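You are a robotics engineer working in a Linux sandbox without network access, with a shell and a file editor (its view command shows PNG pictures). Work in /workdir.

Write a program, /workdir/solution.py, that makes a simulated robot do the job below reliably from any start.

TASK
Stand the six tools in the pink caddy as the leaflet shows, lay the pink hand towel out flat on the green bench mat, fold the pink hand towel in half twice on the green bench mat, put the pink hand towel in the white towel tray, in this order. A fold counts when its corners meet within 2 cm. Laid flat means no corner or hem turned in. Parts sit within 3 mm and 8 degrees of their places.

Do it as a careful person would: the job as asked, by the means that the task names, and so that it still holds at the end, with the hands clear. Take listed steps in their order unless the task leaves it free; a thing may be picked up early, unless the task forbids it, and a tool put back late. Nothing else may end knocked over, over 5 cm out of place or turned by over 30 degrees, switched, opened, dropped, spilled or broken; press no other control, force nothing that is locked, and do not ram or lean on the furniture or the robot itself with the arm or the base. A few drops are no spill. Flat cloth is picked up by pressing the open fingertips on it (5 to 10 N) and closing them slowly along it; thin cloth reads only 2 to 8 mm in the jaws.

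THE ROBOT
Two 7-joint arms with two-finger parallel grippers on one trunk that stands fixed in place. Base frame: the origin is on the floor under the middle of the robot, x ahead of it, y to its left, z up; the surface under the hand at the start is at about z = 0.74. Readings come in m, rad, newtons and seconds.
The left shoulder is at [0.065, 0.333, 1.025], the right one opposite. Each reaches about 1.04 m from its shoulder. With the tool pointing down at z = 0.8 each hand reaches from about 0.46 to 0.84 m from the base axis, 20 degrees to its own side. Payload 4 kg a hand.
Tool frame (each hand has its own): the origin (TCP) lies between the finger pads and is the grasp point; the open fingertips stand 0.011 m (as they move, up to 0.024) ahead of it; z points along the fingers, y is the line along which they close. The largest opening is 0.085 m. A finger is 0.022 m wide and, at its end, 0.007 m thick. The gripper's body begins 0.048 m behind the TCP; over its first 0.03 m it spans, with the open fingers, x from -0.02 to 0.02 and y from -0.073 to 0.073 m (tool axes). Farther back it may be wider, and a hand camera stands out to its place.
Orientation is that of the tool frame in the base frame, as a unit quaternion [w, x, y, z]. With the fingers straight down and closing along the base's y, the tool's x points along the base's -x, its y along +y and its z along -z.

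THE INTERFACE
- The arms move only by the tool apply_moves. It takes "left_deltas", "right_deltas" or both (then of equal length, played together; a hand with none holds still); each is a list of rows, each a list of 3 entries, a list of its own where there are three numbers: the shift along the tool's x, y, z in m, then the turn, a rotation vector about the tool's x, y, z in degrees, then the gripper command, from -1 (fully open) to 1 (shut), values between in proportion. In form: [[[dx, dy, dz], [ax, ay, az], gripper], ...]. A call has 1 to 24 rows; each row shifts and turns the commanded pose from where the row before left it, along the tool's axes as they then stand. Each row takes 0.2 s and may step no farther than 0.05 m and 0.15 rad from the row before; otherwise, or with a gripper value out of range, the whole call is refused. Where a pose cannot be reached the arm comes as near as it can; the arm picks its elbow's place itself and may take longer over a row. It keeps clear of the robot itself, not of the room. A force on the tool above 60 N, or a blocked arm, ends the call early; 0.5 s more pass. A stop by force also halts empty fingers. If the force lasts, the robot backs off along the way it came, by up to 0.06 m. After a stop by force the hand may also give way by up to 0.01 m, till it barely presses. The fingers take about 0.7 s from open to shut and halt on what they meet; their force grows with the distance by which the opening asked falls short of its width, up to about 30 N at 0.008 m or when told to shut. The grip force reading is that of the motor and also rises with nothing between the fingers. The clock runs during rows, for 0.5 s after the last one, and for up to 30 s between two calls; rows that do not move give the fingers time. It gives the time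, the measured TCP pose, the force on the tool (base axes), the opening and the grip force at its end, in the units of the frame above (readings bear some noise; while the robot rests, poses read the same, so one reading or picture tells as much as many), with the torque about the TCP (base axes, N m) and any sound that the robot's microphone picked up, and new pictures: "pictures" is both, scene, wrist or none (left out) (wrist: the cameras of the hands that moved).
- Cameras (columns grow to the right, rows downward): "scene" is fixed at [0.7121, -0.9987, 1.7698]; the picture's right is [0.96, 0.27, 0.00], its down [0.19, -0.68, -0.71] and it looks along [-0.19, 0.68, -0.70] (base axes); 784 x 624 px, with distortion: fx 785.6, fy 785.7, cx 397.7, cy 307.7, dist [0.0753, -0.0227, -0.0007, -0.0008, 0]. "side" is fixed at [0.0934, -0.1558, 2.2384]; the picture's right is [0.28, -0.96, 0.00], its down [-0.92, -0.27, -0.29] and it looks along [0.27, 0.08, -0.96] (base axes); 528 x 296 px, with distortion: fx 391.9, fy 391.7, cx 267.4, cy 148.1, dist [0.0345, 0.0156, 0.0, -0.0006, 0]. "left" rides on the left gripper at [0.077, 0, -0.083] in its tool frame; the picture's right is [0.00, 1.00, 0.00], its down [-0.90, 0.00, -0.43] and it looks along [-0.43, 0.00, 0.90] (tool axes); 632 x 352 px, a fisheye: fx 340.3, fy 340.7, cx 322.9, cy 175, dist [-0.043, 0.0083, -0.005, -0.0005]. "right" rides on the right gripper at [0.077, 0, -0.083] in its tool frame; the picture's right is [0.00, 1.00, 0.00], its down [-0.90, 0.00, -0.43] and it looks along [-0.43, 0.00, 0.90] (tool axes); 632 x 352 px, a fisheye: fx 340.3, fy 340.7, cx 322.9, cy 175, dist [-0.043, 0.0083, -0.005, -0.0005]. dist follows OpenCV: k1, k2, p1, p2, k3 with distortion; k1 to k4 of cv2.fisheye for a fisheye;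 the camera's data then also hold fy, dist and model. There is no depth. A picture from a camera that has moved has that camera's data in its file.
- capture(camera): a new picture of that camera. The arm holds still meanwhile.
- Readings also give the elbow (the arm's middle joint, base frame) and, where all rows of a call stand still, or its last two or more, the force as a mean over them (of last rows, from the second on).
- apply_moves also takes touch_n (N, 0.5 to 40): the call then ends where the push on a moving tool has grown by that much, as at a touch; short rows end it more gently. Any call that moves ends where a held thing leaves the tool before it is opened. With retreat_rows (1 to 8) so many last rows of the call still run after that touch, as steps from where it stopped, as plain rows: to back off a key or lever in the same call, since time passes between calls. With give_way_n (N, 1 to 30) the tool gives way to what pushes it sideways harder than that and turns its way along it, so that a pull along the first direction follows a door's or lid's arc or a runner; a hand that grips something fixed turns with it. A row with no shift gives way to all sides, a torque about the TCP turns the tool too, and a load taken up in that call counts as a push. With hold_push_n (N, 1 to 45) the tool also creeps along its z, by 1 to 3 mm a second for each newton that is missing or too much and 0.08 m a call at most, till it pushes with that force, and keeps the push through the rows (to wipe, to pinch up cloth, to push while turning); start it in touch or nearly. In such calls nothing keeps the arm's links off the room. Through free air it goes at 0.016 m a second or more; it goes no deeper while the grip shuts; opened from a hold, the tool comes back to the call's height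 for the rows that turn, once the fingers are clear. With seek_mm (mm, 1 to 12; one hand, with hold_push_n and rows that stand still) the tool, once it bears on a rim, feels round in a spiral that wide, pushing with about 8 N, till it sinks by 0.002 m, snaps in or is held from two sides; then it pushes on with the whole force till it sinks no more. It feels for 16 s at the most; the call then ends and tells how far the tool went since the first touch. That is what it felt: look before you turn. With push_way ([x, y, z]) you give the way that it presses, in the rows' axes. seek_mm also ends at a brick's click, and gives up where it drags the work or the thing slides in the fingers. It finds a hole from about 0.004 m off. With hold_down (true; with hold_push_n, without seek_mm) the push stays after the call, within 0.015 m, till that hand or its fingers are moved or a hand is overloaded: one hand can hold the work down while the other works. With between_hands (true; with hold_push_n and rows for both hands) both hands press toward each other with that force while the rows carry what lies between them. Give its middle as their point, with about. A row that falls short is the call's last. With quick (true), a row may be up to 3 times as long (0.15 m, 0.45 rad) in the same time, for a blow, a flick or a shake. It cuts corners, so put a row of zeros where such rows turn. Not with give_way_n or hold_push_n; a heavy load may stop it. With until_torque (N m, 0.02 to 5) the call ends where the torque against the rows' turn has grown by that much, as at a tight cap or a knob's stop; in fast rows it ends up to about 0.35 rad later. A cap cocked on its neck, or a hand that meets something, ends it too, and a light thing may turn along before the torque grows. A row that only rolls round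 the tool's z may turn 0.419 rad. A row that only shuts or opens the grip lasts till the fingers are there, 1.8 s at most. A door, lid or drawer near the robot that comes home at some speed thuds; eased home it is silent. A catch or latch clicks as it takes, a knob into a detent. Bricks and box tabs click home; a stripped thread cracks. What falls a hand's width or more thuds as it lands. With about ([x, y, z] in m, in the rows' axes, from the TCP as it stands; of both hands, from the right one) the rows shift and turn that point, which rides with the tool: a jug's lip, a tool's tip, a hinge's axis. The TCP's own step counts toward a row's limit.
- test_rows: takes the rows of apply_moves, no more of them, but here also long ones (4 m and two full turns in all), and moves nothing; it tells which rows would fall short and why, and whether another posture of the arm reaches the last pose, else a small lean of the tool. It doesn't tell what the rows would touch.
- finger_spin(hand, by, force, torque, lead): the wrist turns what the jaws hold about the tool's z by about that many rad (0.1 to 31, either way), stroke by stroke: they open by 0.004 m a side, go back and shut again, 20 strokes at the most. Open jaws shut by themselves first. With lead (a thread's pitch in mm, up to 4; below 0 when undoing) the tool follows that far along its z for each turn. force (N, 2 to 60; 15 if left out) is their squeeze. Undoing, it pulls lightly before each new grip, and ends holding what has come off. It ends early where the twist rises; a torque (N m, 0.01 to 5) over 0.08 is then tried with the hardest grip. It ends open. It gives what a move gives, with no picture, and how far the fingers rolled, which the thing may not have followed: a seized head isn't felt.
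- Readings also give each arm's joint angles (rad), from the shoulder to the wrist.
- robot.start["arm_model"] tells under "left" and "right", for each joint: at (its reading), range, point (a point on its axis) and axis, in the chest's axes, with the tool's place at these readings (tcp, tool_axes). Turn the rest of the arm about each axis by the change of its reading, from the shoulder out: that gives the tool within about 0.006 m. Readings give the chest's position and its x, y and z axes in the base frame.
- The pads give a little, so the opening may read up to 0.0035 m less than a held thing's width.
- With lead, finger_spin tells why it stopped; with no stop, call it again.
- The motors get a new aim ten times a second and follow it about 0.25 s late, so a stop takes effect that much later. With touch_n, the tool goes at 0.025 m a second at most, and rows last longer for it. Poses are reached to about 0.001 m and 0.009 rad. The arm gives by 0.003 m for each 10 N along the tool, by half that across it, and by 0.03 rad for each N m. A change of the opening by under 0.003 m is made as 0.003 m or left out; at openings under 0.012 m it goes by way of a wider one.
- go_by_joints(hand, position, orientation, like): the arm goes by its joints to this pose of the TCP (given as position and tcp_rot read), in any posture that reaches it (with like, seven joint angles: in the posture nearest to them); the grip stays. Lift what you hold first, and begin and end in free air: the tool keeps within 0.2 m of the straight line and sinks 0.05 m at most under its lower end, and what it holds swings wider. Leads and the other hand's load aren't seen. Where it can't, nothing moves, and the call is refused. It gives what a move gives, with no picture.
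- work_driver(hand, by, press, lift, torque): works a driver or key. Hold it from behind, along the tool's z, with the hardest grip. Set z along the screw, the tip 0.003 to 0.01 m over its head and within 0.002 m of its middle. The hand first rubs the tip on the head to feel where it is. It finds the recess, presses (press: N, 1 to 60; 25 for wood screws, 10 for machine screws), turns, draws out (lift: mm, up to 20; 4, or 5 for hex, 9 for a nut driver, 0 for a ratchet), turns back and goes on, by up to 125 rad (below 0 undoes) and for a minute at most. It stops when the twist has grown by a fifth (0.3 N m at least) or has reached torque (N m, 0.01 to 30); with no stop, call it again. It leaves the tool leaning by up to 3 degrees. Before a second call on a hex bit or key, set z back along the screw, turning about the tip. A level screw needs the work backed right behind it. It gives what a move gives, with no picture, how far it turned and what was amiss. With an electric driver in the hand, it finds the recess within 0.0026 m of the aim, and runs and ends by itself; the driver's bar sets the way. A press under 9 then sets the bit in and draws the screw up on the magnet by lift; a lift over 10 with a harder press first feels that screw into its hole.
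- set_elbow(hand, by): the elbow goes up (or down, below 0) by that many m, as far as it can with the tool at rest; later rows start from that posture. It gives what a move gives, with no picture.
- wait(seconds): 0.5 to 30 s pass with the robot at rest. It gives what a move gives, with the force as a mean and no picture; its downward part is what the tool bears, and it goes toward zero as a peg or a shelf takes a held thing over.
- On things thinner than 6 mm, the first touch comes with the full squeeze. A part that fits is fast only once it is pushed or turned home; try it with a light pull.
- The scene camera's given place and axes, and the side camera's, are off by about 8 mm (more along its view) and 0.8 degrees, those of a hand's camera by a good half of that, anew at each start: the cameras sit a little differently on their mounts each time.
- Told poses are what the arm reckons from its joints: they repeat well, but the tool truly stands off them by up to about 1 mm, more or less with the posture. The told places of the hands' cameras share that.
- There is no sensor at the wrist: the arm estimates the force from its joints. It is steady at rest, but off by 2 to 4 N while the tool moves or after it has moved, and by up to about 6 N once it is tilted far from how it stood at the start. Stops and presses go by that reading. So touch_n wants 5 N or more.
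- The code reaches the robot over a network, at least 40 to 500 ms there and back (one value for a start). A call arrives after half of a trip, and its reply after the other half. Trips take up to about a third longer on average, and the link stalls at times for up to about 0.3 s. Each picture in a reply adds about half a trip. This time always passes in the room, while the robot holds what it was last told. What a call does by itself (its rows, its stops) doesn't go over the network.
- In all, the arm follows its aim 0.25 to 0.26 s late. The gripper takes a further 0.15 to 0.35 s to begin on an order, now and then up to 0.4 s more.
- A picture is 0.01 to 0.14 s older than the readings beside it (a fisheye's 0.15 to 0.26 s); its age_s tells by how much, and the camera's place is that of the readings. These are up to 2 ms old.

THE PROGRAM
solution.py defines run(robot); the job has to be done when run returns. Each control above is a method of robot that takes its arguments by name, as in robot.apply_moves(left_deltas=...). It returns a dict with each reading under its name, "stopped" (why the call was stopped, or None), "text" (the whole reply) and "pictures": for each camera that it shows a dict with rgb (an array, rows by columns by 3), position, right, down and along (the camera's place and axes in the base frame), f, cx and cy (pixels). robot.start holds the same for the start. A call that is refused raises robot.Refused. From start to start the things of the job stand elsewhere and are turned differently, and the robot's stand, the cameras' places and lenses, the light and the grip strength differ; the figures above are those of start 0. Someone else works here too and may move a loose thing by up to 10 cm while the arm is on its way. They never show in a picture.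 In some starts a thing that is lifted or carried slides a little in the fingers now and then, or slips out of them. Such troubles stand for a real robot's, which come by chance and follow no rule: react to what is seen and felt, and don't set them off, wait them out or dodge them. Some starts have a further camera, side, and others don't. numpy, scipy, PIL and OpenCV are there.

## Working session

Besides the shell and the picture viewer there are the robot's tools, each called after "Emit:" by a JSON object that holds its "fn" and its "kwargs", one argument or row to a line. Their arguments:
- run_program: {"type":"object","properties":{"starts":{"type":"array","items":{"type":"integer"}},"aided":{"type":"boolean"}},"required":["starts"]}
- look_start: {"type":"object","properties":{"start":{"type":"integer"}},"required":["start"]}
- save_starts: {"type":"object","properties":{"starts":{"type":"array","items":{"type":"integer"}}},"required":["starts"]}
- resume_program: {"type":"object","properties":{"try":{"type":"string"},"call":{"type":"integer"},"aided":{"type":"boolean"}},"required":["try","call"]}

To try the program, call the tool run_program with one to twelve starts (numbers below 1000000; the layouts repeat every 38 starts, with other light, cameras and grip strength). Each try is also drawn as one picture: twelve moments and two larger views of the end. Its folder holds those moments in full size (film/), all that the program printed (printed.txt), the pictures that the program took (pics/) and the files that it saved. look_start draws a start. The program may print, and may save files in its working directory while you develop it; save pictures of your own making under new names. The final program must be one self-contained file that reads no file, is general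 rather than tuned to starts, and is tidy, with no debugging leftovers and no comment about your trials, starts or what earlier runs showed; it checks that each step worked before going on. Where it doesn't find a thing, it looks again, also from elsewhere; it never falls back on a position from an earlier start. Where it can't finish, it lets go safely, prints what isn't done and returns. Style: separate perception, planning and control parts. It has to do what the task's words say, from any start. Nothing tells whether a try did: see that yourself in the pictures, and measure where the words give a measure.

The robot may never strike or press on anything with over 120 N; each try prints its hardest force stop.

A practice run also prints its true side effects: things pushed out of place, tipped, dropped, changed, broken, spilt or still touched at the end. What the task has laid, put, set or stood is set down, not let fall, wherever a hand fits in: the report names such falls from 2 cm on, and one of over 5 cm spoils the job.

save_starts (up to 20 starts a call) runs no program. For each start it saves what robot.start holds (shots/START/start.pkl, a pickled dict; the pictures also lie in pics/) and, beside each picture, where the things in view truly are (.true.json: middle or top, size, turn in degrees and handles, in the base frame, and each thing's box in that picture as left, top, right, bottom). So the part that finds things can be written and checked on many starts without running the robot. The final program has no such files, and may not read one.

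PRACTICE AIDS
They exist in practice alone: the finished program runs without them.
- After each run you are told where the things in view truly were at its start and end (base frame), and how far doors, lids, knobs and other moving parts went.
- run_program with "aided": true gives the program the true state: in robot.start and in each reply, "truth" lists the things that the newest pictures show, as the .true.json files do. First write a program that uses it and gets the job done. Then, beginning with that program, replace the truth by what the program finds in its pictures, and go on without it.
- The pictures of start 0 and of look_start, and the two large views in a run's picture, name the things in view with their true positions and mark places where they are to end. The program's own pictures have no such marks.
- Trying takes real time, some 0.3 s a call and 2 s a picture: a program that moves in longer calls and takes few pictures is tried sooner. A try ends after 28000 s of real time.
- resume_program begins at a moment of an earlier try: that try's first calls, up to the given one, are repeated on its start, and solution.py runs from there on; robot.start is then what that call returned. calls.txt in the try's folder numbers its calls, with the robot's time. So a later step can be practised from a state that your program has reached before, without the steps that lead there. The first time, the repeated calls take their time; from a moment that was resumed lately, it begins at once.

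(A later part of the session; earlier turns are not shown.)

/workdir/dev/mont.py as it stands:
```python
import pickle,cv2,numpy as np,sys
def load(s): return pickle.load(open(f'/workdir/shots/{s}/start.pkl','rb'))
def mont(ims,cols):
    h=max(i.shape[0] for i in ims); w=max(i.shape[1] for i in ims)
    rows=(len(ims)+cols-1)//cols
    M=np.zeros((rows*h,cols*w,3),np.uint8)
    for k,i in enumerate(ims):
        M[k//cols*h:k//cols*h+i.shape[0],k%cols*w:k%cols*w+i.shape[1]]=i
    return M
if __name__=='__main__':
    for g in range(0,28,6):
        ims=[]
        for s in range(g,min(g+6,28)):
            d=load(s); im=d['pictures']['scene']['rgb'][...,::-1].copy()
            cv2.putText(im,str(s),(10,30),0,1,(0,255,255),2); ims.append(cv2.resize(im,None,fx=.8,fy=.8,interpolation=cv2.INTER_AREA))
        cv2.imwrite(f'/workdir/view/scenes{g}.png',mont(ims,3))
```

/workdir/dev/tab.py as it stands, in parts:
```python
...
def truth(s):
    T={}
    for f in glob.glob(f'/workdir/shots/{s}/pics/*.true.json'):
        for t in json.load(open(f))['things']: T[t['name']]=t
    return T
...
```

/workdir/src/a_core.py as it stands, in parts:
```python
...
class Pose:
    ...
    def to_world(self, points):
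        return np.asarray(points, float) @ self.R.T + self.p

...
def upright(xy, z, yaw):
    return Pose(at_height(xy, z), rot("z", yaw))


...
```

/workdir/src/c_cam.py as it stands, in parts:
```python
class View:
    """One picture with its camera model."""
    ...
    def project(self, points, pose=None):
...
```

Emit:
{"fn": "run_program", "kwargs": {
  "starts": [1,5,7,0],
  "aided": true
}}

```text
start 1: the program ran to its end; ended at 100 s after 29 calls; force stops 0; side effects: none; picture: runs/005_start1/film.png
truly, at the start (base frame, m): manicure caddy middle [0.704, 0.212, 0.76], turned -62.0 degrees; almond oil bottle middle [0.503, 0.072, 0.78], turned 151.0 degrees; shine block middle [0.565, 0.293, 0.785], turned -59.0 degrees; glass nail file middle [0.508, 0.148, 0.806], turned -90.0 degrees; dusting brush middle [0.449, 0.173, 0.789], turned 29.0 degrees; corrector pen middle [0.509, 0.23, 0.8], turned -90.0 degrees; balm stick middle [0.508, 0.27, 0.781], turned -90.0 degrees; pink hand towel middle [0.581, -0.135, 0.756], its own corners [[0.567, -0.107, 0.743], [0.521, -0.209, 0.743], [0.729, -0.183, 0.743], [0.679, 0.009, 0.745]], 47% lying open; green bench mat top [0.638, -0.12, 0.74], turned -90.0 degrees; towel tray top [0.624, -0.375, 0.744], turned -110.0 degrees; left manicure caddy parts board middle [0.508, 0.21, 0.752], turned -90.0 degrees; white towel tray middle [0.624, -0.375, 0.755], turned -110.0 degrees
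truly, at the end (base frame, m): manicure caddy middle [0.704, 0.212, 0.76], turned -62.0 degrees; almond oil bottle middle [0.503, 0.072, 0.78], turned 151.0 degrees; shine block middle [0.565, 0.293, 0.785], turned -59.0 degrees; glass nail file middle [0.508, 0.148, 0.806], turned -90.0 degrees; dusting brush middle [0.449, 0.173, 0.789], turned 29.0 degrees; corrector pen middle [0.509, 0.23, 0.8], turned -90.0 degrees; balm stick middle [0.508, 0.27, 0.781], turned -90.0 degrees; pink hand towel middle [0.658, -0.124, 0.746], its own corners [[0.582, 0.011, 0.743], [0.521, -0.259, 0.744], [0.823, -0.255, 0.743], [0.826, 0.009, 0.745]], 85% lying open; green bench mat top [0.638, -0.12, 0.74], turned -90.0 degrees; towel tray top [0.624, -0.375, 0.744], turned -110.0 degrees; white towel tray middle [0.624, -0.375, 0.755], turned -110.0 degrees; left manicure caddy parts board middle [0.508, 0.21, 0.752], turned -90.0 degrees; manicure caddy leaflet middle [0.99, -0.135, 0.873], turned -88.0 degrees
.7] w=0.03 gf=0.1 | r p=[0.6977, -0.1957, 0.831] F=[-1.6, -1.0, 1.5] w=0.03 gf=0.2
[down] t=71.5 dsim=1.6 real=4.4 | l p=[0.6584, -0.0329, 0.78] F=[1.0, 1.0, -2.0] w=0.03 gf=0.0 | r p=[0.6974, -0.1965, 0.7802] F=[-1.2, 1.0, 2.5] w=0.03 gf=0.0
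[near] t=73.3 dsim=1.8 real=5.2 | l p=[0.6589, -0.0324, 0.7677] F=[1.5, -0.2, 3.4] w=0.03 gf=0.1 | r p=[0.6981, -0.1956, 0.7699] F=[-1.0, 0.1, 7.3] w=0.03 gf=0.5
[close] t=78.0 dsim=4.7 real=24.5 | l p=[0.66, -0.0343, 0.768] F=[0.1, -1.0, 6.0] w=0.0036 gf=44.0 | r p=[0.6981, -0.1938, 0.7722] F=[-1.9, 1.8, 7.8] w=0.0036 gf=44.2
   TOWEL [[0.567, -0.107, 0.743], [0.521, -0.209, 0.743], [0.731, -0.185, 0.742], [0.67, 0.002, 0.745]] 0.802 0.46 {'centre': [0.582, -0.137, 0.755]}
[lift] t=80.4 dsim=2.4 real=12.0 | l p=[0.6285, -0.0323, 0.8423] F=[2.1, -3.5, 1.0] w=0.0036 gf=43.3 | r p=[0.6661, -0.1932, 0.8474] F=[-0.3, 3.5, 0.6] w=0.0036 gf=43.6
[lift] t=84.0 dsim=3.6 real=21.7 | l p=[0.5386, -0.0385, 1.0911] F=[-0.2, -4.0, -1.4] w=0.0036 gf=43.7 | r p=[0.5377, -0.2025, 1.0903] F=[-0.7, 3.9, 0.3] w=0.0032 gf=44.4
   TOWEL [[0.518, -0.018, 0.763], [0.502, -0.242, 0.76], [0.597, -0.187, 1.057], [0.56, -0.009, 1.047]] 1.087 0.16 {'centre': [0.533, -0.136, 0.933]}
[stretch] t=86.1 dsim=2.1 real=9.8 | l p=[0.5371, -0.0377, 1.0912] F=[0.4, -3.4, -1.8] w=0.0036 gf=44.3 | r p=[0.5367, -0.2027, 1.0905] F=[-0.9, 4.9, 0.5] w=0.0032 gf=44.2
      TEXT ["stopped in row 1 (right hand): the force on the tool changed by as much as was asked; the commanded pose now lies on the row's line, as far along as t"]
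   TOWEL [[0.509, -0.008, 0.765], [0.502, -0.249, 0.759], [0.596, -0.186, 1.059], [0.559, -0.008, 1.047]] 1.087 0.18 {'centre': [0.528, -0.133, 0.932]}
[lay] t=91.6 dsim=5.5 real=20.8 | l p=[0.7716, -0.0393, 0.7762] F=[-2.2, -2.1, 0.0] w=0.0036 gf=43.6 | r p=[0.7692, -0.202, 0.7728] F=[-1.3, 3.2, 2.3] w=0.0032 gf=43.7
   TOWEL [[0.583, 0.01, 0.743], [0.521, -0.26, 0.744], [0.824, -0.229, 0.748], [0.793, -0.003, 0.745]] 0.78 0.79 {'centre': [0.656, -0.124, 0.748]}
[open] t=95.4 dsim=3.8 real=11.6 | l p=[0.7714, -0.0368, 0.7754] F=[-1.9, 0.6, -0.5] w=0.0404 gf=0.0 | r p=[0.7694, -0.2039, 0.7736] F=[-0.9, -0.8, 1.5] w=0.04 gf=0.1
[away] t=98.3 dsim=2.9 real=7.3 | l p=[0.6217, -0.0071, 1.0262] F=[-0.5, -0.7, -1.2] w=0.0404 gf=0.0 | r p=[0.6184, -0.233, 1.0238] F=[-1.9, -0.4, 1.3] w=0.04 gf=0.2
   TOWEL [[0.582, 0.011, 0.743], [0.521, -0.259, 0.744], [0.823, -0.255, 0.743], [0.826, 0.009, 0.745]] 0.78 0.85 {'centre': [0.658, -0.124, 0.746]}

start 5: the program ran to its end; ended at 85 s after 29 calls; force stops 0; side effects: none; picture: runs/005_start5/film.png
truly, at the start (base frame, m): manicure caddy middle [0.732, 0.298, 0.76], turned 70.0 degrees; almond oil bottle middle [0.576, 0.391, 0.78], turned -121.0 degrees; shine block middle [0.502, 0.172, 0.785], turned -177.0 degrees; glass nail file middle [0.571, 0.16, 0.806], turned -92.0 degrees; dusting brush middle [0.578, 0.325, 0.793], turned -92.0 degrees; corrector pen middle [0.576, 0.242, 0.8], turned -92.0 degrees; balm stick middle [0.576, 0.282, 0.781], turned -92.0 degrees; pink hand towel middle [0.614, -0.074, 0.759], its own corners [[0.59, -0.046, 0.743], [0.582, -0.171, 0.743], [0.776, -0.061, 0.743], [0.604, 0.065, 0.765]], 38% lying open; green bench mat top [0.688, -0.07, 0.74],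 turned -90.0 degrees; towel tray top [0.65, -0.36, 0.744], turned -91.0 degrees; left manicure caddy parts board middle [0.574, 0.222, 0.752], turned -92.0 degrees
truly, at the end (base frame, m): manicure caddy middle [0.732, 0.298, 0.76], turned 70.0 degrees; almond oil bottle middle [0.576, 0.391, 0.78], turned -121.0 degrees; shine block middle [0.502, 0.172, 0.785], turned -177.0 degrees; glass nail file middle [0.571, 0.16, 0.806], turned -92.0 degrees; dusting brush middle [0.578, 0.325, 0.793], turned -92.0 degrees; corrector pen middle [0.576, 0.242, 0.8], turned -92.0 degrees; balm stick middle [0.576, 0.282, 0.781], turned -92.0 degrees; pink hand towel middle [0.614, -0.074, 0.759], its own corners [[0.59, -0.046, 0.743], [0.582, -0.171, 0.743], [0.776, -0.061, 0.743], [0.604, 0.065, 0.765]], 38% lying open; green bench mat top [0.688, -0.07, 0.74], turned -90.0 degrees; towel tray top [0.65, -0.36, 0.744], turned -91.0 degrees; white towel tray middle [0.65, -0.36, 0.755], turned -91.0 degrees; left manicure caddy parts board middle [0.574, 0.222, 0.752], turned -92.0 degrees; manicure caddy leaflet middle [1.004, -0.112, 0.873], turned -74.0 degrees
WEL [[0.59, -0.046, 0.743], [0.582, -0.171, 0.743], [0.776, -0.061, 0.743], [0.604, 0.065, 0.765]] 0.802 0.38 {'centre': [0.614, -0.074, 0.759]}
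[lift] t=66.2 dsim=1.7 real=3.1 | l p=[0.6785, -0.0444, 0.8569] F=[-0.7, -1.6, -0.2] w=0.0 gf=28.1 | r p=[0.6863, -0.144, 0.8575] F=[-1.0, -1.8, 0.3] w=0.0 gf=26.4
[lift] t=75.2 dsim=9.0 real=17.0 | l p=[0.5792, -0.029, 1.0822] F=[-24.4, 2.6, -1.0] w=0.0 gf=28.2 | r p=[0.597, -0.1268, 1.0882] F=[23.7, -2.7, -0.7] w=0.0 gf=26.7
      TEXT ['left hand out of reach, approached as far as the arm can: row 9 (row 9: the arm would meet the other arm; short by 0.01 m and 0.0 rad)']
   TOWEL [[0.59, -0.046, 0.743], [0.582, -0.171, 0.743], [0.776, -0.061, 0.743], [0.604, 0.065, 0.765]] 0.802 0.38 {'centre': [0.614, -0.074, 0.759]}
[stretch] t=76.5 dsim=1.3 real=5.4 | l p=[0.5777, -0.0292, 1.083] F=[0.5, -1.8, 0.1] w=0.0 gf=28.1 | r p=[0.5952, -0.1265, 1.0881] F=[-0.7, -1.4, -0.1] w=0.0 gf=26.4
      TEXT ["stopped in row 1 (left hand): the force on the tool changed by as much as was asked (hand on the other arm); the commanded pose now lies on the row's "]
   TOWEL [[0.59, -0.046, 0.743], [0.582, -0.171, 0.743], [0.776, -0.061, 0.743], [0.604, 0.065, 0.765]] 0.802 0.38 {'centre': [0.614, -0.074, 0.759]}
[lay] t=79.9 dsim=3.4 real=9.4 | l p=[0.6053, -0.0245, 0.9646] F=[-12.5, 4.6, -8.0] w=0.0 gf=28.1 | r p=[0.627, -0.1215, 0.9694] F=[12.7, -6.8, 7.9] w=0.0 gf=27.0
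      TEXT ['left hand out of reach, approached as far as the arm can: row 9 (row 9: the arm would meet the other arm; short by 0.011 m and 0.0 rad)']
   TOWEL [[0.59, -0.046, 0.743], [0.582, -0.171, 0.743], [0.776, -0.061, 0.743], [0.604, 0.065, 0.765]] 0.802 0.38 {'centre': [0.614, -0.074, 0.759]}
[open] t=82.4 dsim=2.5 real=3.8 | l p=[0.6056, -0.0223, 0.9655] F=[-14.9, 9.3, -8.4] w=0.0384 gf=0.0 | r p=[0.6285, -0.1254, 0.968] F=[14.2, -10.9, 7.4] w=0.0393 gf=0.0
[away] t=84.2 dsim=1.8 real=7.1 | l p=[0.5957, -0.024, 1.0135] F=[-18.1, 10.5, -0.2] w=0.0389 gf=0.1 | r p=[0.618, -0.1265, 1.0169] F=[16.8, -12.5, -1.2] w=0.0384 gf=0.1
      TEXT ['left hand out of reach, approached as far as the arm can: row 2 (row 2: the arm would meet the other arm; short by 0.024 m and 0.0 rad)', 'right hand out of reach, approached as far as the arm can: row 2 (row 2: the arm would meet the other arm; short by 0.013 m and 0.0 rad)']
   TOWEL [[0.59, -0.046, 0.743], [0.582, -0.171, 0.743], [0.776, -0.061, 0.743], [0.604, 0.065, 0.765]] 0.802 0.38 {'centre': [0.614, -0.074, 0.759]}

start 7: the program ran to its end; ended at 101 s after 29 calls; force stops 0; side effects: none; picture: runs/005_start7/film.png
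truly, at the start (base frame, m): manicure caddy middle [0.675, 0.449, 0.76], turned -104.0 degrees; almond oil bottle middle [0.449, 0.415, 0.78], turned -90.0 degrees; shine block middle [0.452, 0.342, 0.785], turned 103.0 degrees; glass nail file middle [0.508, 0.348, 0.806], turned -90.0 degrees; dusting brush middle [0.56, 0.452, 0.789], turned 18.0 degrees; corrector pen middle [0.509, 0.43, 0.8], turned -90.0 degrees; balm stick middle [0.508, 0.47, 0.781], turned -90.0 degrees; pink hand towel middle [0.617, 0.053, 0.758], its own corners [[0.597, 0.086, 0.743], [0.569, -0.037, 0.743], [0.775, 0.042, 0.743], [0.624, 0.177, 0.746]], 36% lying open; green bench mat top [0.638, 0.08, 0.74], turned -90.0 degrees; towel tray top [0.659, -0.255, 0.744], turned -98.0 degrees; left manicure caddy parts board middle [0.508, 0.41, 0.752], turned -90.0 degrees
truly, at the end (base frame, m): manicure caddy middle [0.675, 0.449, 0.76], turned -104.0 degrees; almond oil bottle middle [0.449, 0.415, 0.78], turned -90.0 degrees; shine block middle [0.452, 0.342, 0.785], turned 103.0 degrees; glass nail file middle [0.508, 0.348, 0.806], turned -90.0 degrees; dusting brush middle [0.56, 0.452, 0.789], turned 18.0 degrees; corrector pen middle [0.509, 0.43, 0.8], turned -90.0 degrees; balm stick middle [0.508, 0.47, 0.781], turned -90.0 degrees; pink hand towel middle [0.677, 0.044, 0.746], its own corners [[0.54, 0.121, 0.743], [0.625, -0.016, 0.743], [0.863, 0.011, 0.743], [0.764, 0.204, 0.748]], 77% lying open; green bench mat top [0.638, 0.08, 0.74], turned -90.0 degrees; towel tray top [0.659, -0.255, 0.744], turned -98.0 degrees; white towel tray middle [0.659, -0.255, 0.755], turned -98.0 degrees; left manicure caddy parts board middle [0.508, 0.41, 0.752], turned -90.0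 degrees; manicure caddy leaflet middle [1.008, 0.136, 0.873], turned -70.0 degrees
6] F=[-1.7, -0.4, -0.3] w=0.0296 gf=0.0 | r p=[0.6967, 0.0097, 0.8302] F=[-0.2, -0.1, 0.3] w=0.0304 gf=0.1
[down] t=69.9 dsim=1.5 real=4.8 | l p=[0.6488, 0.1543, 0.7802] F=[-0.3, -2.3, -0.9] w=0.0296 gf=0.1 | r p=[0.6965, 0.009, 0.7825] F=[0.6, -0.3, 0.5] w=0.0304 gf=0.0
[press] t=72.3 dsim=2.4 real=7.5 | l p=[0.6505, 0.1538, 0.7691] F=[-3.3, -1.8, 7.7] w=0.03 gf=0.1 | r p=[0.6973, 0.0095, 0.7683] F=[-1.4, 0.6, 6.2] w=0.0304 gf=0.8
[close] t=77.5 dsim=5.2 real=28.4 | l p=[0.6511, 0.1537, 0.7696] F=[1.1, -3.7, 6.0] w=0.0042 gf=27.4 | r p=[0.6973, 0.0102, 0.7692] F=[0.2, 1.6, 5.3] w=0.0042 gf=27.5
   TOWEL [[0.597, 0.086, 0.743], [0.57, -0.037, 0.743], [0.779, 0.05, 0.743], [0.632, 0.175, 0.748]] 0.798 0.39 {'centre': [0.62, 0.05, 0.756]}
[lift] t=79.9 dsim=2.4 real=15.4 | l p=[0.62, 0.154, 0.8449] F=[0.9, -1.0, -2.6] w=0.003 gf=27.7 | r p=[0.667, 0.0084, 0.8447] F=[-0.6, 0.1, -1.4] w=0.0042 gf=27.7
[lift] t=83.5 dsim=3.6 real=20.6 | l p=[0.5392, 0.155, 1.09] F=[0.5, -1.2, -1.7] w=0.003 gf=27.7 | r p=[0.5383, 0.0058, 1.0904] F=[0.2, 0.1, -0.8] w=0.0042 gf=27.6
   TOWEL [[0.556, 0.123, 0.759], [0.595, -0.027, 0.817], [0.618, -0.003, 1.022], [0.535, 0.17, 1.042]] 1.079 0.13 {'centre': [0.546, 0.053, 0.951]}
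[stretch] t=86.5 dsim=3.0 real=13.7 | l p=[0.5386, 0.1798, 1.0902] F=[-1.6, -5.5, -1.2] w=0.003 gf=27.8 | r p=[0.5373, -0.0181, 1.0897] F=[-0.5, 3.1, -0.8] w=0.0042 gf=27.9
      TEXT ["stopped in row 1 (left hand): the force on the tool changed by as much as was asked; the commanded pose now lies on the row's line, as far along as th"]
   TOWEL [[0.548, 0.115, 0.762], [0.599, -0.043, 0.817], [0.597, 0.035, 1.044], [0.534, 0.19, 1.037]] 1.095 0.14 {'centre': [0.539, 0.046, 0.956]}
[lay] t=92.2 dsim=5.7 real=23.3 | l p=[0.767, 0.1749, 0.7756] F=[-1.9, -2.5, 1.7] w=0.003 gf=27.9 | r p=[0.769, -0.0162, 0.7761] F=[1.5, 1.2, 3.4] w=0.0042 gf=28.1
   TOWEL [[0.54, 0.121, 0.743], [0.625, -0.016, 0.743], [0.838, 0.034, 0.747], [0.763, 0.195, 0.748]] 0.787 0.74 {'centre': [0.676, 0.045, 0.747]}
[open] t=96.0 dsim=3.8 real=11.6 | l p=[0.7668, 0.175, 0.7741] F=[-0.3, -1.9, -2.5] w=0.0399 gf=0.0 | r p=[0.7688, -0.0161, 0.7748] F=[2.0, -1.6, 1.7] w=0.0399 gf=0.1
[away] t=98.9 dsim=2.9 real=8.6 | l p=[0.6166, 0.2061, 1.0243] F=[-0.2, -0.2, -2.8] w=0.0399 gf=0.0 | r p=[0.6171, -0.0462, 1.0246] F=[1.8, -0.1, 0.6] w=0.0399 gf=0.0
   TOWEL [[0.54, 0.121, 0.743], [0.625, -0.016, 0.743], [0.863, 0.011, 0.743], [0.764, 0.204, 0.748]] 0.78 0.77 {'centre': [0.677, 0.044, 0.746]}

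start 0: the program ran to its end; ended at 121 s after 30 calls; force stops 0; side effects: none; picture: runs/005_start0/film.png
truly, at the start (base frame, m): manicure caddy middle [0.533, 0.343, 0.76], turned -109.0 degrees; almond oil bottle middle [0.381, 0.247, 0.784], turned -99.0 degrees; shine block middle [0.368, 0.167, 0.789], turned -99.0 degrees; glass nail file middle [0.375, 0.206, 0.806], turned -99.0 degrees; dusting brush middle [0.293, 0.296, 0.789], turned 137.0 degrees; corrector pen middle [0.39, 0.287, 0.8], turned -99.0 degrees; balm stick middle [0.395, 0.327, 0.781], turned -99.0 degrees; pink hand towel middle [0.462, -0.126, 0.759], its own corners [[0.44, -0.096, 0.743], [0.394, -0.217, 0.743], [0.635, -0.175, 0.743], [0.504, 0.025, 0.745]], 44% lying open; green bench mat top [0.488, -0.07, 0.74], turned -90.0 degrees; towel tray top [0.527, -0.32, 0.744], turned -100.0 degrees; left manicure caddy parts board middle [0.385, 0.267, 0.752], turned -99.0 degrees; white towel tray middle [0.527, -0.32, 0.755], turned -100.0 degrees
truly, at the end (base frame, m): manicure caddy middle [0.533, 0.343, 0.76], turned -109.0 degrees; almond oil bottle middle [0.381, 0.247, 0.784], turned -99.0 degrees; shine block middle [0.368, 0.167, 0.789], turned -99.0 degrees; glass nail file middle [0.375, 0.206, 0.806], turned -99.0 degrees; dusting brush middle [0.293, 0.296, 0.789], turned 137.0 degrees; corrector pen middle [0.39, 0.287, 0.8], turned -99.0 degrees; balm stick middle [0.395, 0.327, 0.781], turned -99.0 degrees; pink hand towel middle [0.507, -0.071, 0.749], its own corners [[0.395, -0.004, 0.743], [0.434, -0.148, 0.743], [0.715, -0.128, 0.743], [0.582, 0.02, 0.743]], 69% lying open; green bench mat top [0.488, -0.07, 0.74],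 turned -90.0 degrees; towel tray top [0.527, -0.32, 0.744], turned -100.0 degrees; white towel tray middle [0.527, -0.32, 0.755], turned -100.0 degrees; left manicure caddy parts board middle [0.385, 0.267, 0.752], turned -99.0 degrees; manicure caddy leaflet middle [0.824, -0.155, 0.873], turned -88.0 degrees
5.1 | r p=[0.5526, -0.1847, 0.7669] F=[2.6, -17.2, -8.4] w=0.0281 gf=0.0
[close] t=101.3 dsim=22.4 real=84.9 | l p=[0.5507, -0.0594, 0.7758] F=[0.5, 11.3, 8.1] w=0.0048 gf=29.8 | r p=[0.555, -0.1791, 0.7678] F=[0.9, -12.6, 6.5] w=0.0039 gf=18.8
   TOWEL [[0.44, -0.096, 0.743], [0.394, -0.217, 0.743], [0.634, -0.173, 0.743], [0.505, 0.026, 0.744]] 0.805 0.44 {'centre': [0.463, -0.125, 0.758]}
[lift] t=103.1 dsim=1.8 real=9.0 | l p=[0.52, -0.0606, 0.8512] F=[-0.6, 14.2, 2.9] w=0.0048 gf=29.4 | r p=[0.524, -0.1798, 0.8421] F=[1.1, -14.2, -5.0] w=0.0039 gf=18.3
[lift] t=107.2 dsim=4.1 real=21.1 | l p=[0.4694, -0.0448, 0.9439] F=[-5.1, 21.8, 9.3] w=0.0048 gf=30.0 | r p=[0.472, -0.1632, 0.9366] F=[7.8, -22.6, -11.3] w=0.0037 gf=18.5
      TEXT ['left hand out of reach, approached as far as the arm can: row 4 (row 4: the arm would meet the other arm; short by 0.01 m and 0.017 rad)']
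   TOWEL [[0.44, -0.095, 0.743], [0.395, -0.217, 0.743], [0.53, -0.167, 0.867], [0.488, -0.016, 0.829]] 0.934 0.26 {'centre': [0.436, -0.113, 0.823]}
[stretch] t=108.8 dsim=1.6 real=9.8 | l p=[0.4638, -0.0429, 0.9515] F=[-0.8, -0.9, -1.8] w=0.0048 gf=29.9 | r p=[0.4661, -0.1617, 0.9444] F=[1.2, 1.2, -1.0] w=0.0039 gf=18.6
      TEXT ["stopped in row 1 (right hand): the force on the tool changed by as much as was asked (hand on the other arm); the commanded pose now lies on the row's"]
   TOWEL [[0.44, -0.094, 0.743], [0.395, -0.217, 0.743], [0.527, -0.165, 0.877], [0.491, -0.012, 0.842]] 0.942 0.25 {'centre': [0.432, -0.111, 0.827]}
[lay] t=114.7 dsim=5.9 real=28.6 | l p=[0.616, -0.0129, 0.7807] F=[-4.7, 5.5, 8.9] w=0.0048 gf=29.4 | r p=[0.6198, -0.1319, 0.7742] F=[3.9, -4.7, -3.3] w=0.0039 gf=18.5
[lay] t=115.5 dsim=0.8 real=7.9 | l p=[0.6159, -0.0129, 0.7807] F=[-4.7, 5.5, 9.3] w=0.0048 gf=29.7 | r p=[0.6197, -0.132, 0.7743] F=[3.9, -4.8, -3.3] w=0.0039 gf=18.8
   TOWEL [[0.395, -0.005, 0.743], [0.434, -0.148, 0.743], [0.704, -0.133, 0.743], [0.582, 0.018, 0.743]] 0.783 0.66 {'centre': [0.505, -0.07, 0.75]}
[open] t=118.4 dsim=2.9 real=11.5 | l p=[0.6178, -0.0086, 0.7784] F=[-4.7, 10.5, 5.4] w=0.0405 gf=0.8 | r p=[0.6209, -0.1382, 0.7715] F=[6.6, -11.9, -6.0] w=0.0389 gf=0.0
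[away] t=120.8 dsim=2.4 real=8.5 | l p=[0.4689, 0.0079, 1.027] F=[0.5, -0.2, 0.0] w=0.04 gf=0.0 | r p=[0.4677, -0.1579, 1.0234] F=[1.0, 1.2, -0.3] w=0.0396 gf=0.2
   TOWEL [[0.395, -0.004, 0.743], [0.434, -0.148, 0.743], [0.715, -0.128, 0.743], [0.582, 0.02, 0.743]] 0.782 0.69 {'centre': [0.507, -0.071, 0.749]}
```

```bash
cd /workdir; ls -lt --time-style=full-iso runs/*/printed.txt runs/*/solution.py| head
```

```text
-rw-r--r-- 1 agent agent  4553 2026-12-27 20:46:52.731676799 +0000 runs/005_start0/printed.txt
-rw-r--r-- 1 agent agent  4179 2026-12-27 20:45:42.723679943 +0000 runs/005_start7/printed.txt
-rw-r--r-- 1 agent agent  4204 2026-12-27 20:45:26.699680662 +0000 runs/005_start1/printed.txt
-rw-r--r-- 1 agent agent  5387 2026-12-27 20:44:21.739683580 +0000 runs/005_start5/printed.txt
-rw-r--r-- 1 agent agent 15801 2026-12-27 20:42:05.135532374 +0000 runs/005_start7/solution.py
-rw-r--r-- 1 agent agent 15801 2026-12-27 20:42:04.628418586 +0000 runs/005_start1/solution.py
-rw-r--r-- 1 agent agent 15801 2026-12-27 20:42:04.245478291 +0000 runs/005_start5/solution.py
-rw-r--r-- 1 agent agent 15801 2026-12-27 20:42:03.223484673 +0000 runs/005_start0/solution.py
-rw-r--r-- 1 agent agent  4373 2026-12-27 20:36:17.903705308 +0000 runs/004_start1/printed.txt
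-rw-r--r-- 1 agent agent  4345 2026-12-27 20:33:42.415155600 +0000 runs/004_start1/solution.py
```

```bash
cd /workdir; head -28 runs/005_start7/printed.txt | cut -c1-150; ls runs/005_start1/pics | grep png | tr '\n' ' '; python3 - <<'E'
import sys,glob,cv2; sys.path.insert(0,'dev')
from mont import mont
ims=[]
for s in (1,7,0):
    sc=sorted(glob.glob(f'runs/005_start{s}/pics/*_scene.png')); rr=sorted(glob.glob(f'runs/005_start{s}/pics/*_right.png'))
    for f in (sc[2],sc[3],sc[-1]): ims.append(cv2.resize(cv2.imread(f)[:500],None,fx=.65,fy=.65,interpolation=cv2.INTER_AREA))
    ims.append(cv2.resize(cv2.imread(rr[-1]),None,fx=.8,fy=.8,interpolation=cv2.INTER_AREA))
cv2.imwrite('view/v.png',mont(ims,4))
E
```

```text
[j] t=9.9 dsim=9.9 real=11.6 | r p=[0.6782, 0.0803, 1.0391] F=[0.0, 0.3, 0.1] w=0.0851 gf=0.0
      dq [ 0.018  0.002  0.045 -0.002 -0.036 -0.002  0.019]
[j] t=17.3 dsim=7.4 real=7.3 | l p=[0.6753, 0.4295, 0.9296] F=[-0.9, -0.7, -0.1] w=0.0851 gf=0.2
      dq [ 0.011 -0.002  0.026  0.004 -0.019 -0.004  0.008]
[j] t=23.6 dsim=6.3 real=5.7 | l p=[0.6954, 0.4487, 0.9102] F=[-1.8, -1.2, 0.0] w=0.0851 gf=0.0
      dq [ 0.004  0.001  0.012 -0.006 -0.012  0.006  0.005]
[j] t=30.2 dsim=6.6 real=6.7 | l p=[0.656, 0.4442, 0.92] F=[0.2, 0.9, -0.3] w=0.0851 gf=0.0
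      dq [ 0.002  0.001  0.003  0.001  0.007 -0.002 -0.007]
[j] t=35.5 dsim=5.3 real=5.3 | l p=[0.5076, 0.3402, 0.9498] F=[0.3, -0.3, -0.5] w=0.0851 gf=0.1
      dq [-0.02   0.001 -0.03  -0.     0.016  0.002 -0.016]
[j] t=41.4 dsim=5.9 real=4.6 | l p=[0.5283, 0.4103, 0.9701] F=[-0.1, -3.9, -3.8] w=0.0851 gf=0.0
      dq [-0.003  0.     0.002  0.001 -0.005 -0.001  0.01 ]
[j] t=50.7 dsim=9.3 real=6.9 | l p=[0.489, 0.4052, 0.9506] F=[0.3, -0.1, -1.3] w=0.0851 gf=0.0
      dq [-0.058  0.002 -0.065 -0.007  0.034  0.012 -0.038]
[j] t=53.7 dsim=3.0 real=2.1 | r p=[0.5582, 0.0798, 1.0594] F=[-0.6, 1.4, 0.1] w=0.0851 gf=0.0
      dq [ 0.001 -0.004  0.     0.012  0.001 -0.009 -0.002]
left corner [0.658 0.188 0.746]
right corner [ 0.726 -0.01   0.746]
[j] t=56.9 dsim=3.2 real=2.0 | r p=[0.6464, -0.0206, 0.8898] F=[0.1, -1.7, 0.1] w=0.0851 gf=0.2
      dq [-0.003  0.    -0.009  0.001  0.008 -0.    -0.007]
[j] t=66.8 dsim=9.9 real=8.6 | l p=[0.5989, 0.1847, 0.9097] F=[-1.9, -0.5, -1.7] w=0.0851 gf=0.0
      dq [ 0.005 -0.003  0.01   0.006 -0.005 -0.005  0.007]
[] t=68.4 dsim=1.6 real=2.3 | l p=[0.6499, 0.1531, 0.8306] F=[-1.7, -0.4, -0.3] w=0.0296 gf=0.0 | r p=[0.6967, 0.0097, 0.8302] F=[-0.2, -0.1, 0.3] w=0
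[down] t=69.9 dsim=1.5 real=4.8 | l p=[0.6488, 0.1543, 0.7802] F=[-0.3, -2.3, -0.9] w=0.0296 gf=0.1 | r p=[0.6965, 0.009, 0.7825] F=[0.6, -0.3, 0.5] w
[press] t=72.3 dsim=2.4 real=7.5 | l p=[0.6505, 0.1538, 0.7691] F=[-3.3, -1.8, 7.7] w=0.03 gf=0.1 | r p=[0.6973, 0.0095, 0.7683] F=[-1.4, 0.6, 6.2] w=
[close] t=77.5 dsim=5.2 real=28.4 | l p=[0.6511, 0.1537, 0.7696] F=[1.1, -3.7, 6.0] w=0.0042 gf=27.4 | r p=[0.6973, 0.0102, 0.7692] F=[0.2, 1.6, 5.3] 
   TOWEL [[0.597, 0.086, 0.743], [0.57, -0.037, 0.743], [0.779, 0.05, 0.743], [0.632, 0.175, 0.748]] 0.798 0.39 {'centre': [0.62, 0.05, 0.756]}
[lift] t=79.9 dsim=2.4 real=15.4 | l p=[0.62, 0.154, 0.8449] F=[0.9, -1.0, -2.6] w=0.003 gf=27.7 | r p=[0.667, 0.0084, 0.8447] F=[-0.6, 0.1, -1.4] w=0
000_left.png 000_right.png 000_scene.png 000_side.png 003_right.png 006_left.png 009_left.png 012_left.png 015_left.png 018_left.png 021_left.png 023_right.png 029_left.png 029_right.png 032_left.png 032_right.png 035_left.png 035_right.png 035_scene.png 036_left.png 036_right.png 036_scene.png 037_left.png 037_right.png 037_scene.png 039_left.png 039_right.png 039_scene.png 040_side.png 
```

View /workdir/view/v.png

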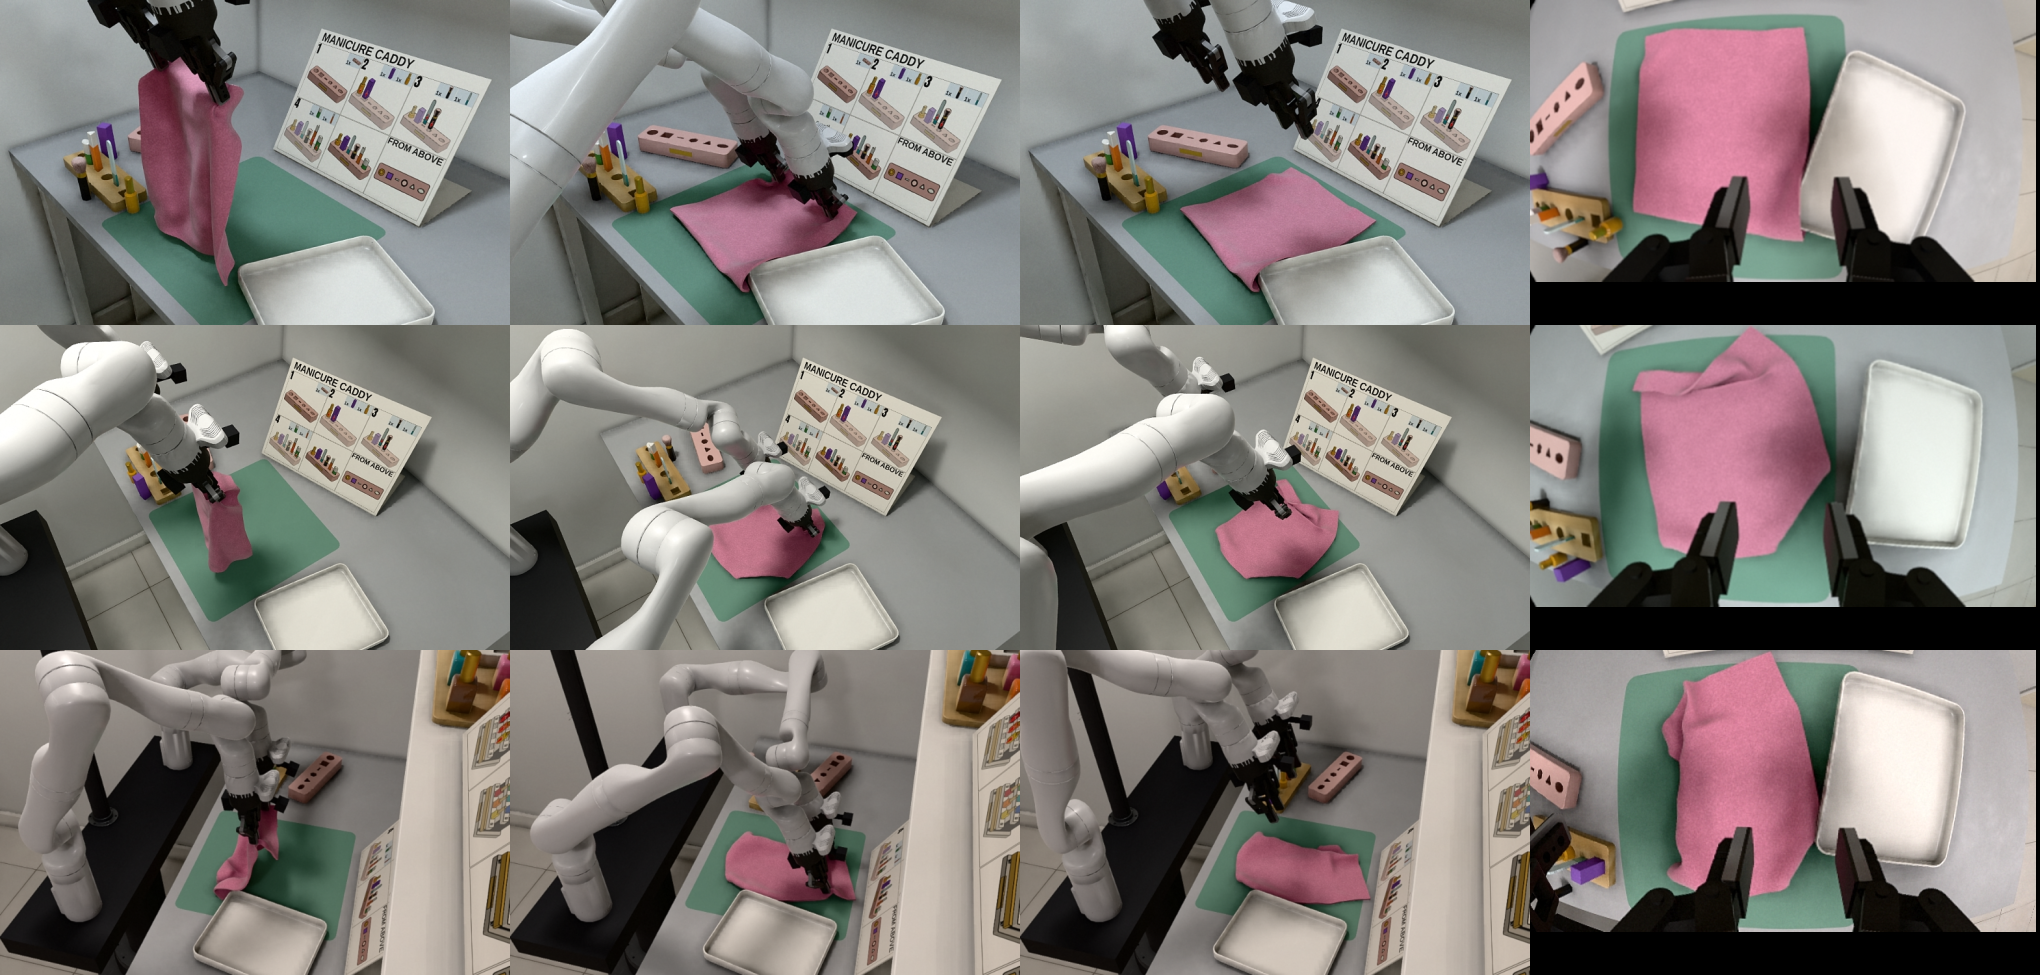

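```bash
cd /workdir; cat > dev/lib.py <<'E'
import json,glob,pickle,sys,os,time
sys.path.insert(0,'/workdir/dev')
for _f in open('/workdir/dev/parts.txt').read().split(): exec(compile(open(f'/workdir/src/{_f}.py').read(),_f,'exec'))
from mont import mont,load
from tab import truth
np.set_printoptions(precision=4,suppress=True,linewidth=200)
def rundir(run): return glob.glob(f'/workdir/runs/{run}')[0]
def readpic(f):
    d=json.load(open(f[:-4]+'.json')); d['rgb']=cv2.imread(f)[...,::-1].copy(); d['file']=f; return d
def pic(run,name): return readpic(f'{rundir(run)}/pics/{name}.png')
def pics(run,cam): return [readpic(f) for f in sorted(glob.glob(f'{rundir(run)}/pics/*_{cam}.png'))]
def ortho(v,o,ax,ay,w,h,res):
    g=np.array(o)+np.arange(w)[None,:,None]*res*np.array(ax)+np.arange(h)[:,None,None]*res*np.array(ay)
    uv=v.project(g).astype(np.float32); return cv2.remap(v.rgb,uv[...,0],uv[...,1],cv2.INTER_LINEAR)
def save(ims,cols=1,name='v'):
    if not isinstance(ims,list): ims=[ims]
    cv2.imwrite(f'/workdir/view/{name}.png',mont([i[...,::-1] for i in ims],cols))
E
echo "a_core b_model0 c_cam d_kin" > dev/parts.txt
python3 - <<'E'
exec(open('dev/lib.py').read())
# per-start gray reference and colours of the mat, towel, caddy, board, tray
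for s in range(28):
    d=load(s); T=truth(s); o=f'{s:2d} '
    for cam in('left','right'):
        v=View(d['pictures'][cam]); im=cv2.GaussianBlur(v.rgb,(0,0),1.5).astype(float)+1
        L=np.log(im); a=L[...,0]-L[...,1]; b=L[...,2]-L[...,1]; m=(np.hypot(a,b)<0.2)&(im.mean(2)>70)
        g=np.median(im[m],0); o+=f' {cam[0]} g={g.astype(int)} '
        def col(P):
            u=v.project(P).astype(int)
            if not(0<=u[0]<632 and 0<=u[1]<352): return '-'
            c=im[u[1],u[0]]/g; return f'({np.log(c[0]/c[1]):.2f},{np.log(c[2]/c[1]):.2f},{c.mean():.2f})'
        mat=np.array(T['green bench mat']['top'])
        if cam=='left':
            c=T['manicure caddy']; b=T['left manicure caddy parts board']
            o+='cad'+col(upright(c['centre'],0.78,c['yaw']).to_world([0,0.025,0]))+' brd'+col(upright(b['centre'],0.764,b['yaw']).to_world([0.04,-0.03,0]))+' tab'+col(mat+[0.1,0.56,0])
        else: o+='mat'+col(mat+[-0.05,0.17,0])+' tow'+col(np.array(T['pink hand towel']['centre'])+[0.02,0,0])+' tray'+col(T['towel tray']['top'])
    if s%2==0: print(o)
E
```

```text
 0  l g=[158 159 156] cad(0.20,-0.03,1.12) brd(0.12,-0.20,1.21) tab(0.02,-0.03,0.41) r g=[182 176 174] mat(-0.31,-0.13,0.75) tow(0.53,0.20,0.71) tray(0.02,-0.03,1.16)
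 2  l g=[155 158 153] cad(0.20,-0.02,1.19) brd(0.16,-0.30,0.76) tab(0.09,-0.30,0.08) r g=[186 186 177] mat(-0.28,-0.11,0.80) tow(0.41,0.15,1.01) tray(0.00,-0.01,1.37)
 4  l g=[159 147 134] cad(0.21,-0.02,1.19) brd(0.13,-0.23,1.01) tab(0.02,-0.01,0.62) r g=[155 142 130] mat(-0.30,-0.13,0.77) tow(0.74,0.25,0.47) tray(0.02,-0.02,1.39)
 6  l g=[162 151 137] cad(0.21,-0.02,1.12) brd(0.17,-0.35,0.79) tab(0.00,-0.04,0.35) r g=[183 176 164] mat(-0.29,-0.13,0.74) tow(0.61,0.22,0.63) tray(-0.00,-0.02,1.39)
 8  l g=[185 179 167] cad(0.19,-0.02,1.16) brd(0.13,-0.20,1.05) tab(0.01,0.01,0.82) r g=[190 187 184] mat(-0.30,-0.11,0.78) tow(0.53,0.21,0.74) tray(0.00,-0.02,1.28)
10  l g=[180 180 170] cad(0.20,-0.02,1.18) brd(0.13,-0.20,1.14) tab(-0.01,-0.00,0.65) r g=[166 161 154] mat(-0.30,-0.13,0.80) tow(0.68,0.26,0.49) tray(0.01,-0.02,1.39)
12  l g=[195 187 175] cad(0.18,-0.03,1.15) brd- tab(0.01,-0.01,0.75) r g=[191 180 164] mat(-0.28,-0.12,0.73) tow(0.37,0.14,0.93) tray(0.02,-0.01,1.18)
14  l g=[152 158 153] cad(0.20,-0.03,1.20) brd- tab(-0.01,-0.00,0.70) r g=[167 170 164] mat(-0.31,-0.13,0.71) tow(0.46,0.17,0.75) tray(0.02,-0.02,1.35)
16  l g=[168 169 166] cad(0.19,-0.02,1.18) brd(0.13,-0.21,1.08) tab(-0.01,0.00,0.79) r g=[189 189 186] mat(-0.29,-0.10,0.72) tow(0.48,0.20,0.86) tray(0.01,-0.02,1.19)
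18  l g=[169 171 164] cad(0.20,-0.01,1.19) brd(0.43,0.71,0.60) tab(-0.01,0.00,0.32) r g=[189 193 185] mat(-0.29,-0.10,0.81) tow(0.46,0.19,0.80) tray(0.02,0.01,1.31)
20  l g=[143 144 135] cad(0.19,-0.01,1.37) brd- tab(-0.01,0.02,0.88) r g=[164 171 166] mat- tow- tray(0.01,-0.02,1.26)
22  l g=[200 197 183] cad(0.18,-0.01,1.10) brd(0.12,-0.19,1.07) tab(0.12,-0.44,0.16) r g=[199 196 185] mat(-0.26,-0.11,0.75) tow(0.44,0.17,0.92) tray(0.01,-0.00,1.18)
24  l g=[175 179 179] cad(0.24,-0.05,0.73) brd(0.11,-0.19,1.24) tab(0.14,-0.03,0.66) r g=[176 176 175] mat(-0.31,-0.12,0.70) tow(0.49,0.19,0.90) tray(0.02,-0.03,1.12)
26  l g=[148 144 139] cad(0.20,-0.02,1.34) brd- tab(0.00,0.02,0.75) r g=[172 174 169] mat(-0.28,-0.12,0.79) tow(0.76,0.30,0.49) tray(0.02,-0.02,1.39)
```

```bash
cd /workdir; python3 - <<'E'
exec(open('dev/lib.py').read())
ims=[]
for s,ks in((0,(1,2,4,5)),(5,(2,4,5,6)),(7,(3,4,5,6))):
    P=pics(f'005_start{s}','left'); ims+=[P[k]['rgb'] for k in ks]
save(ims,3)
E
```

```text
(no output)
```

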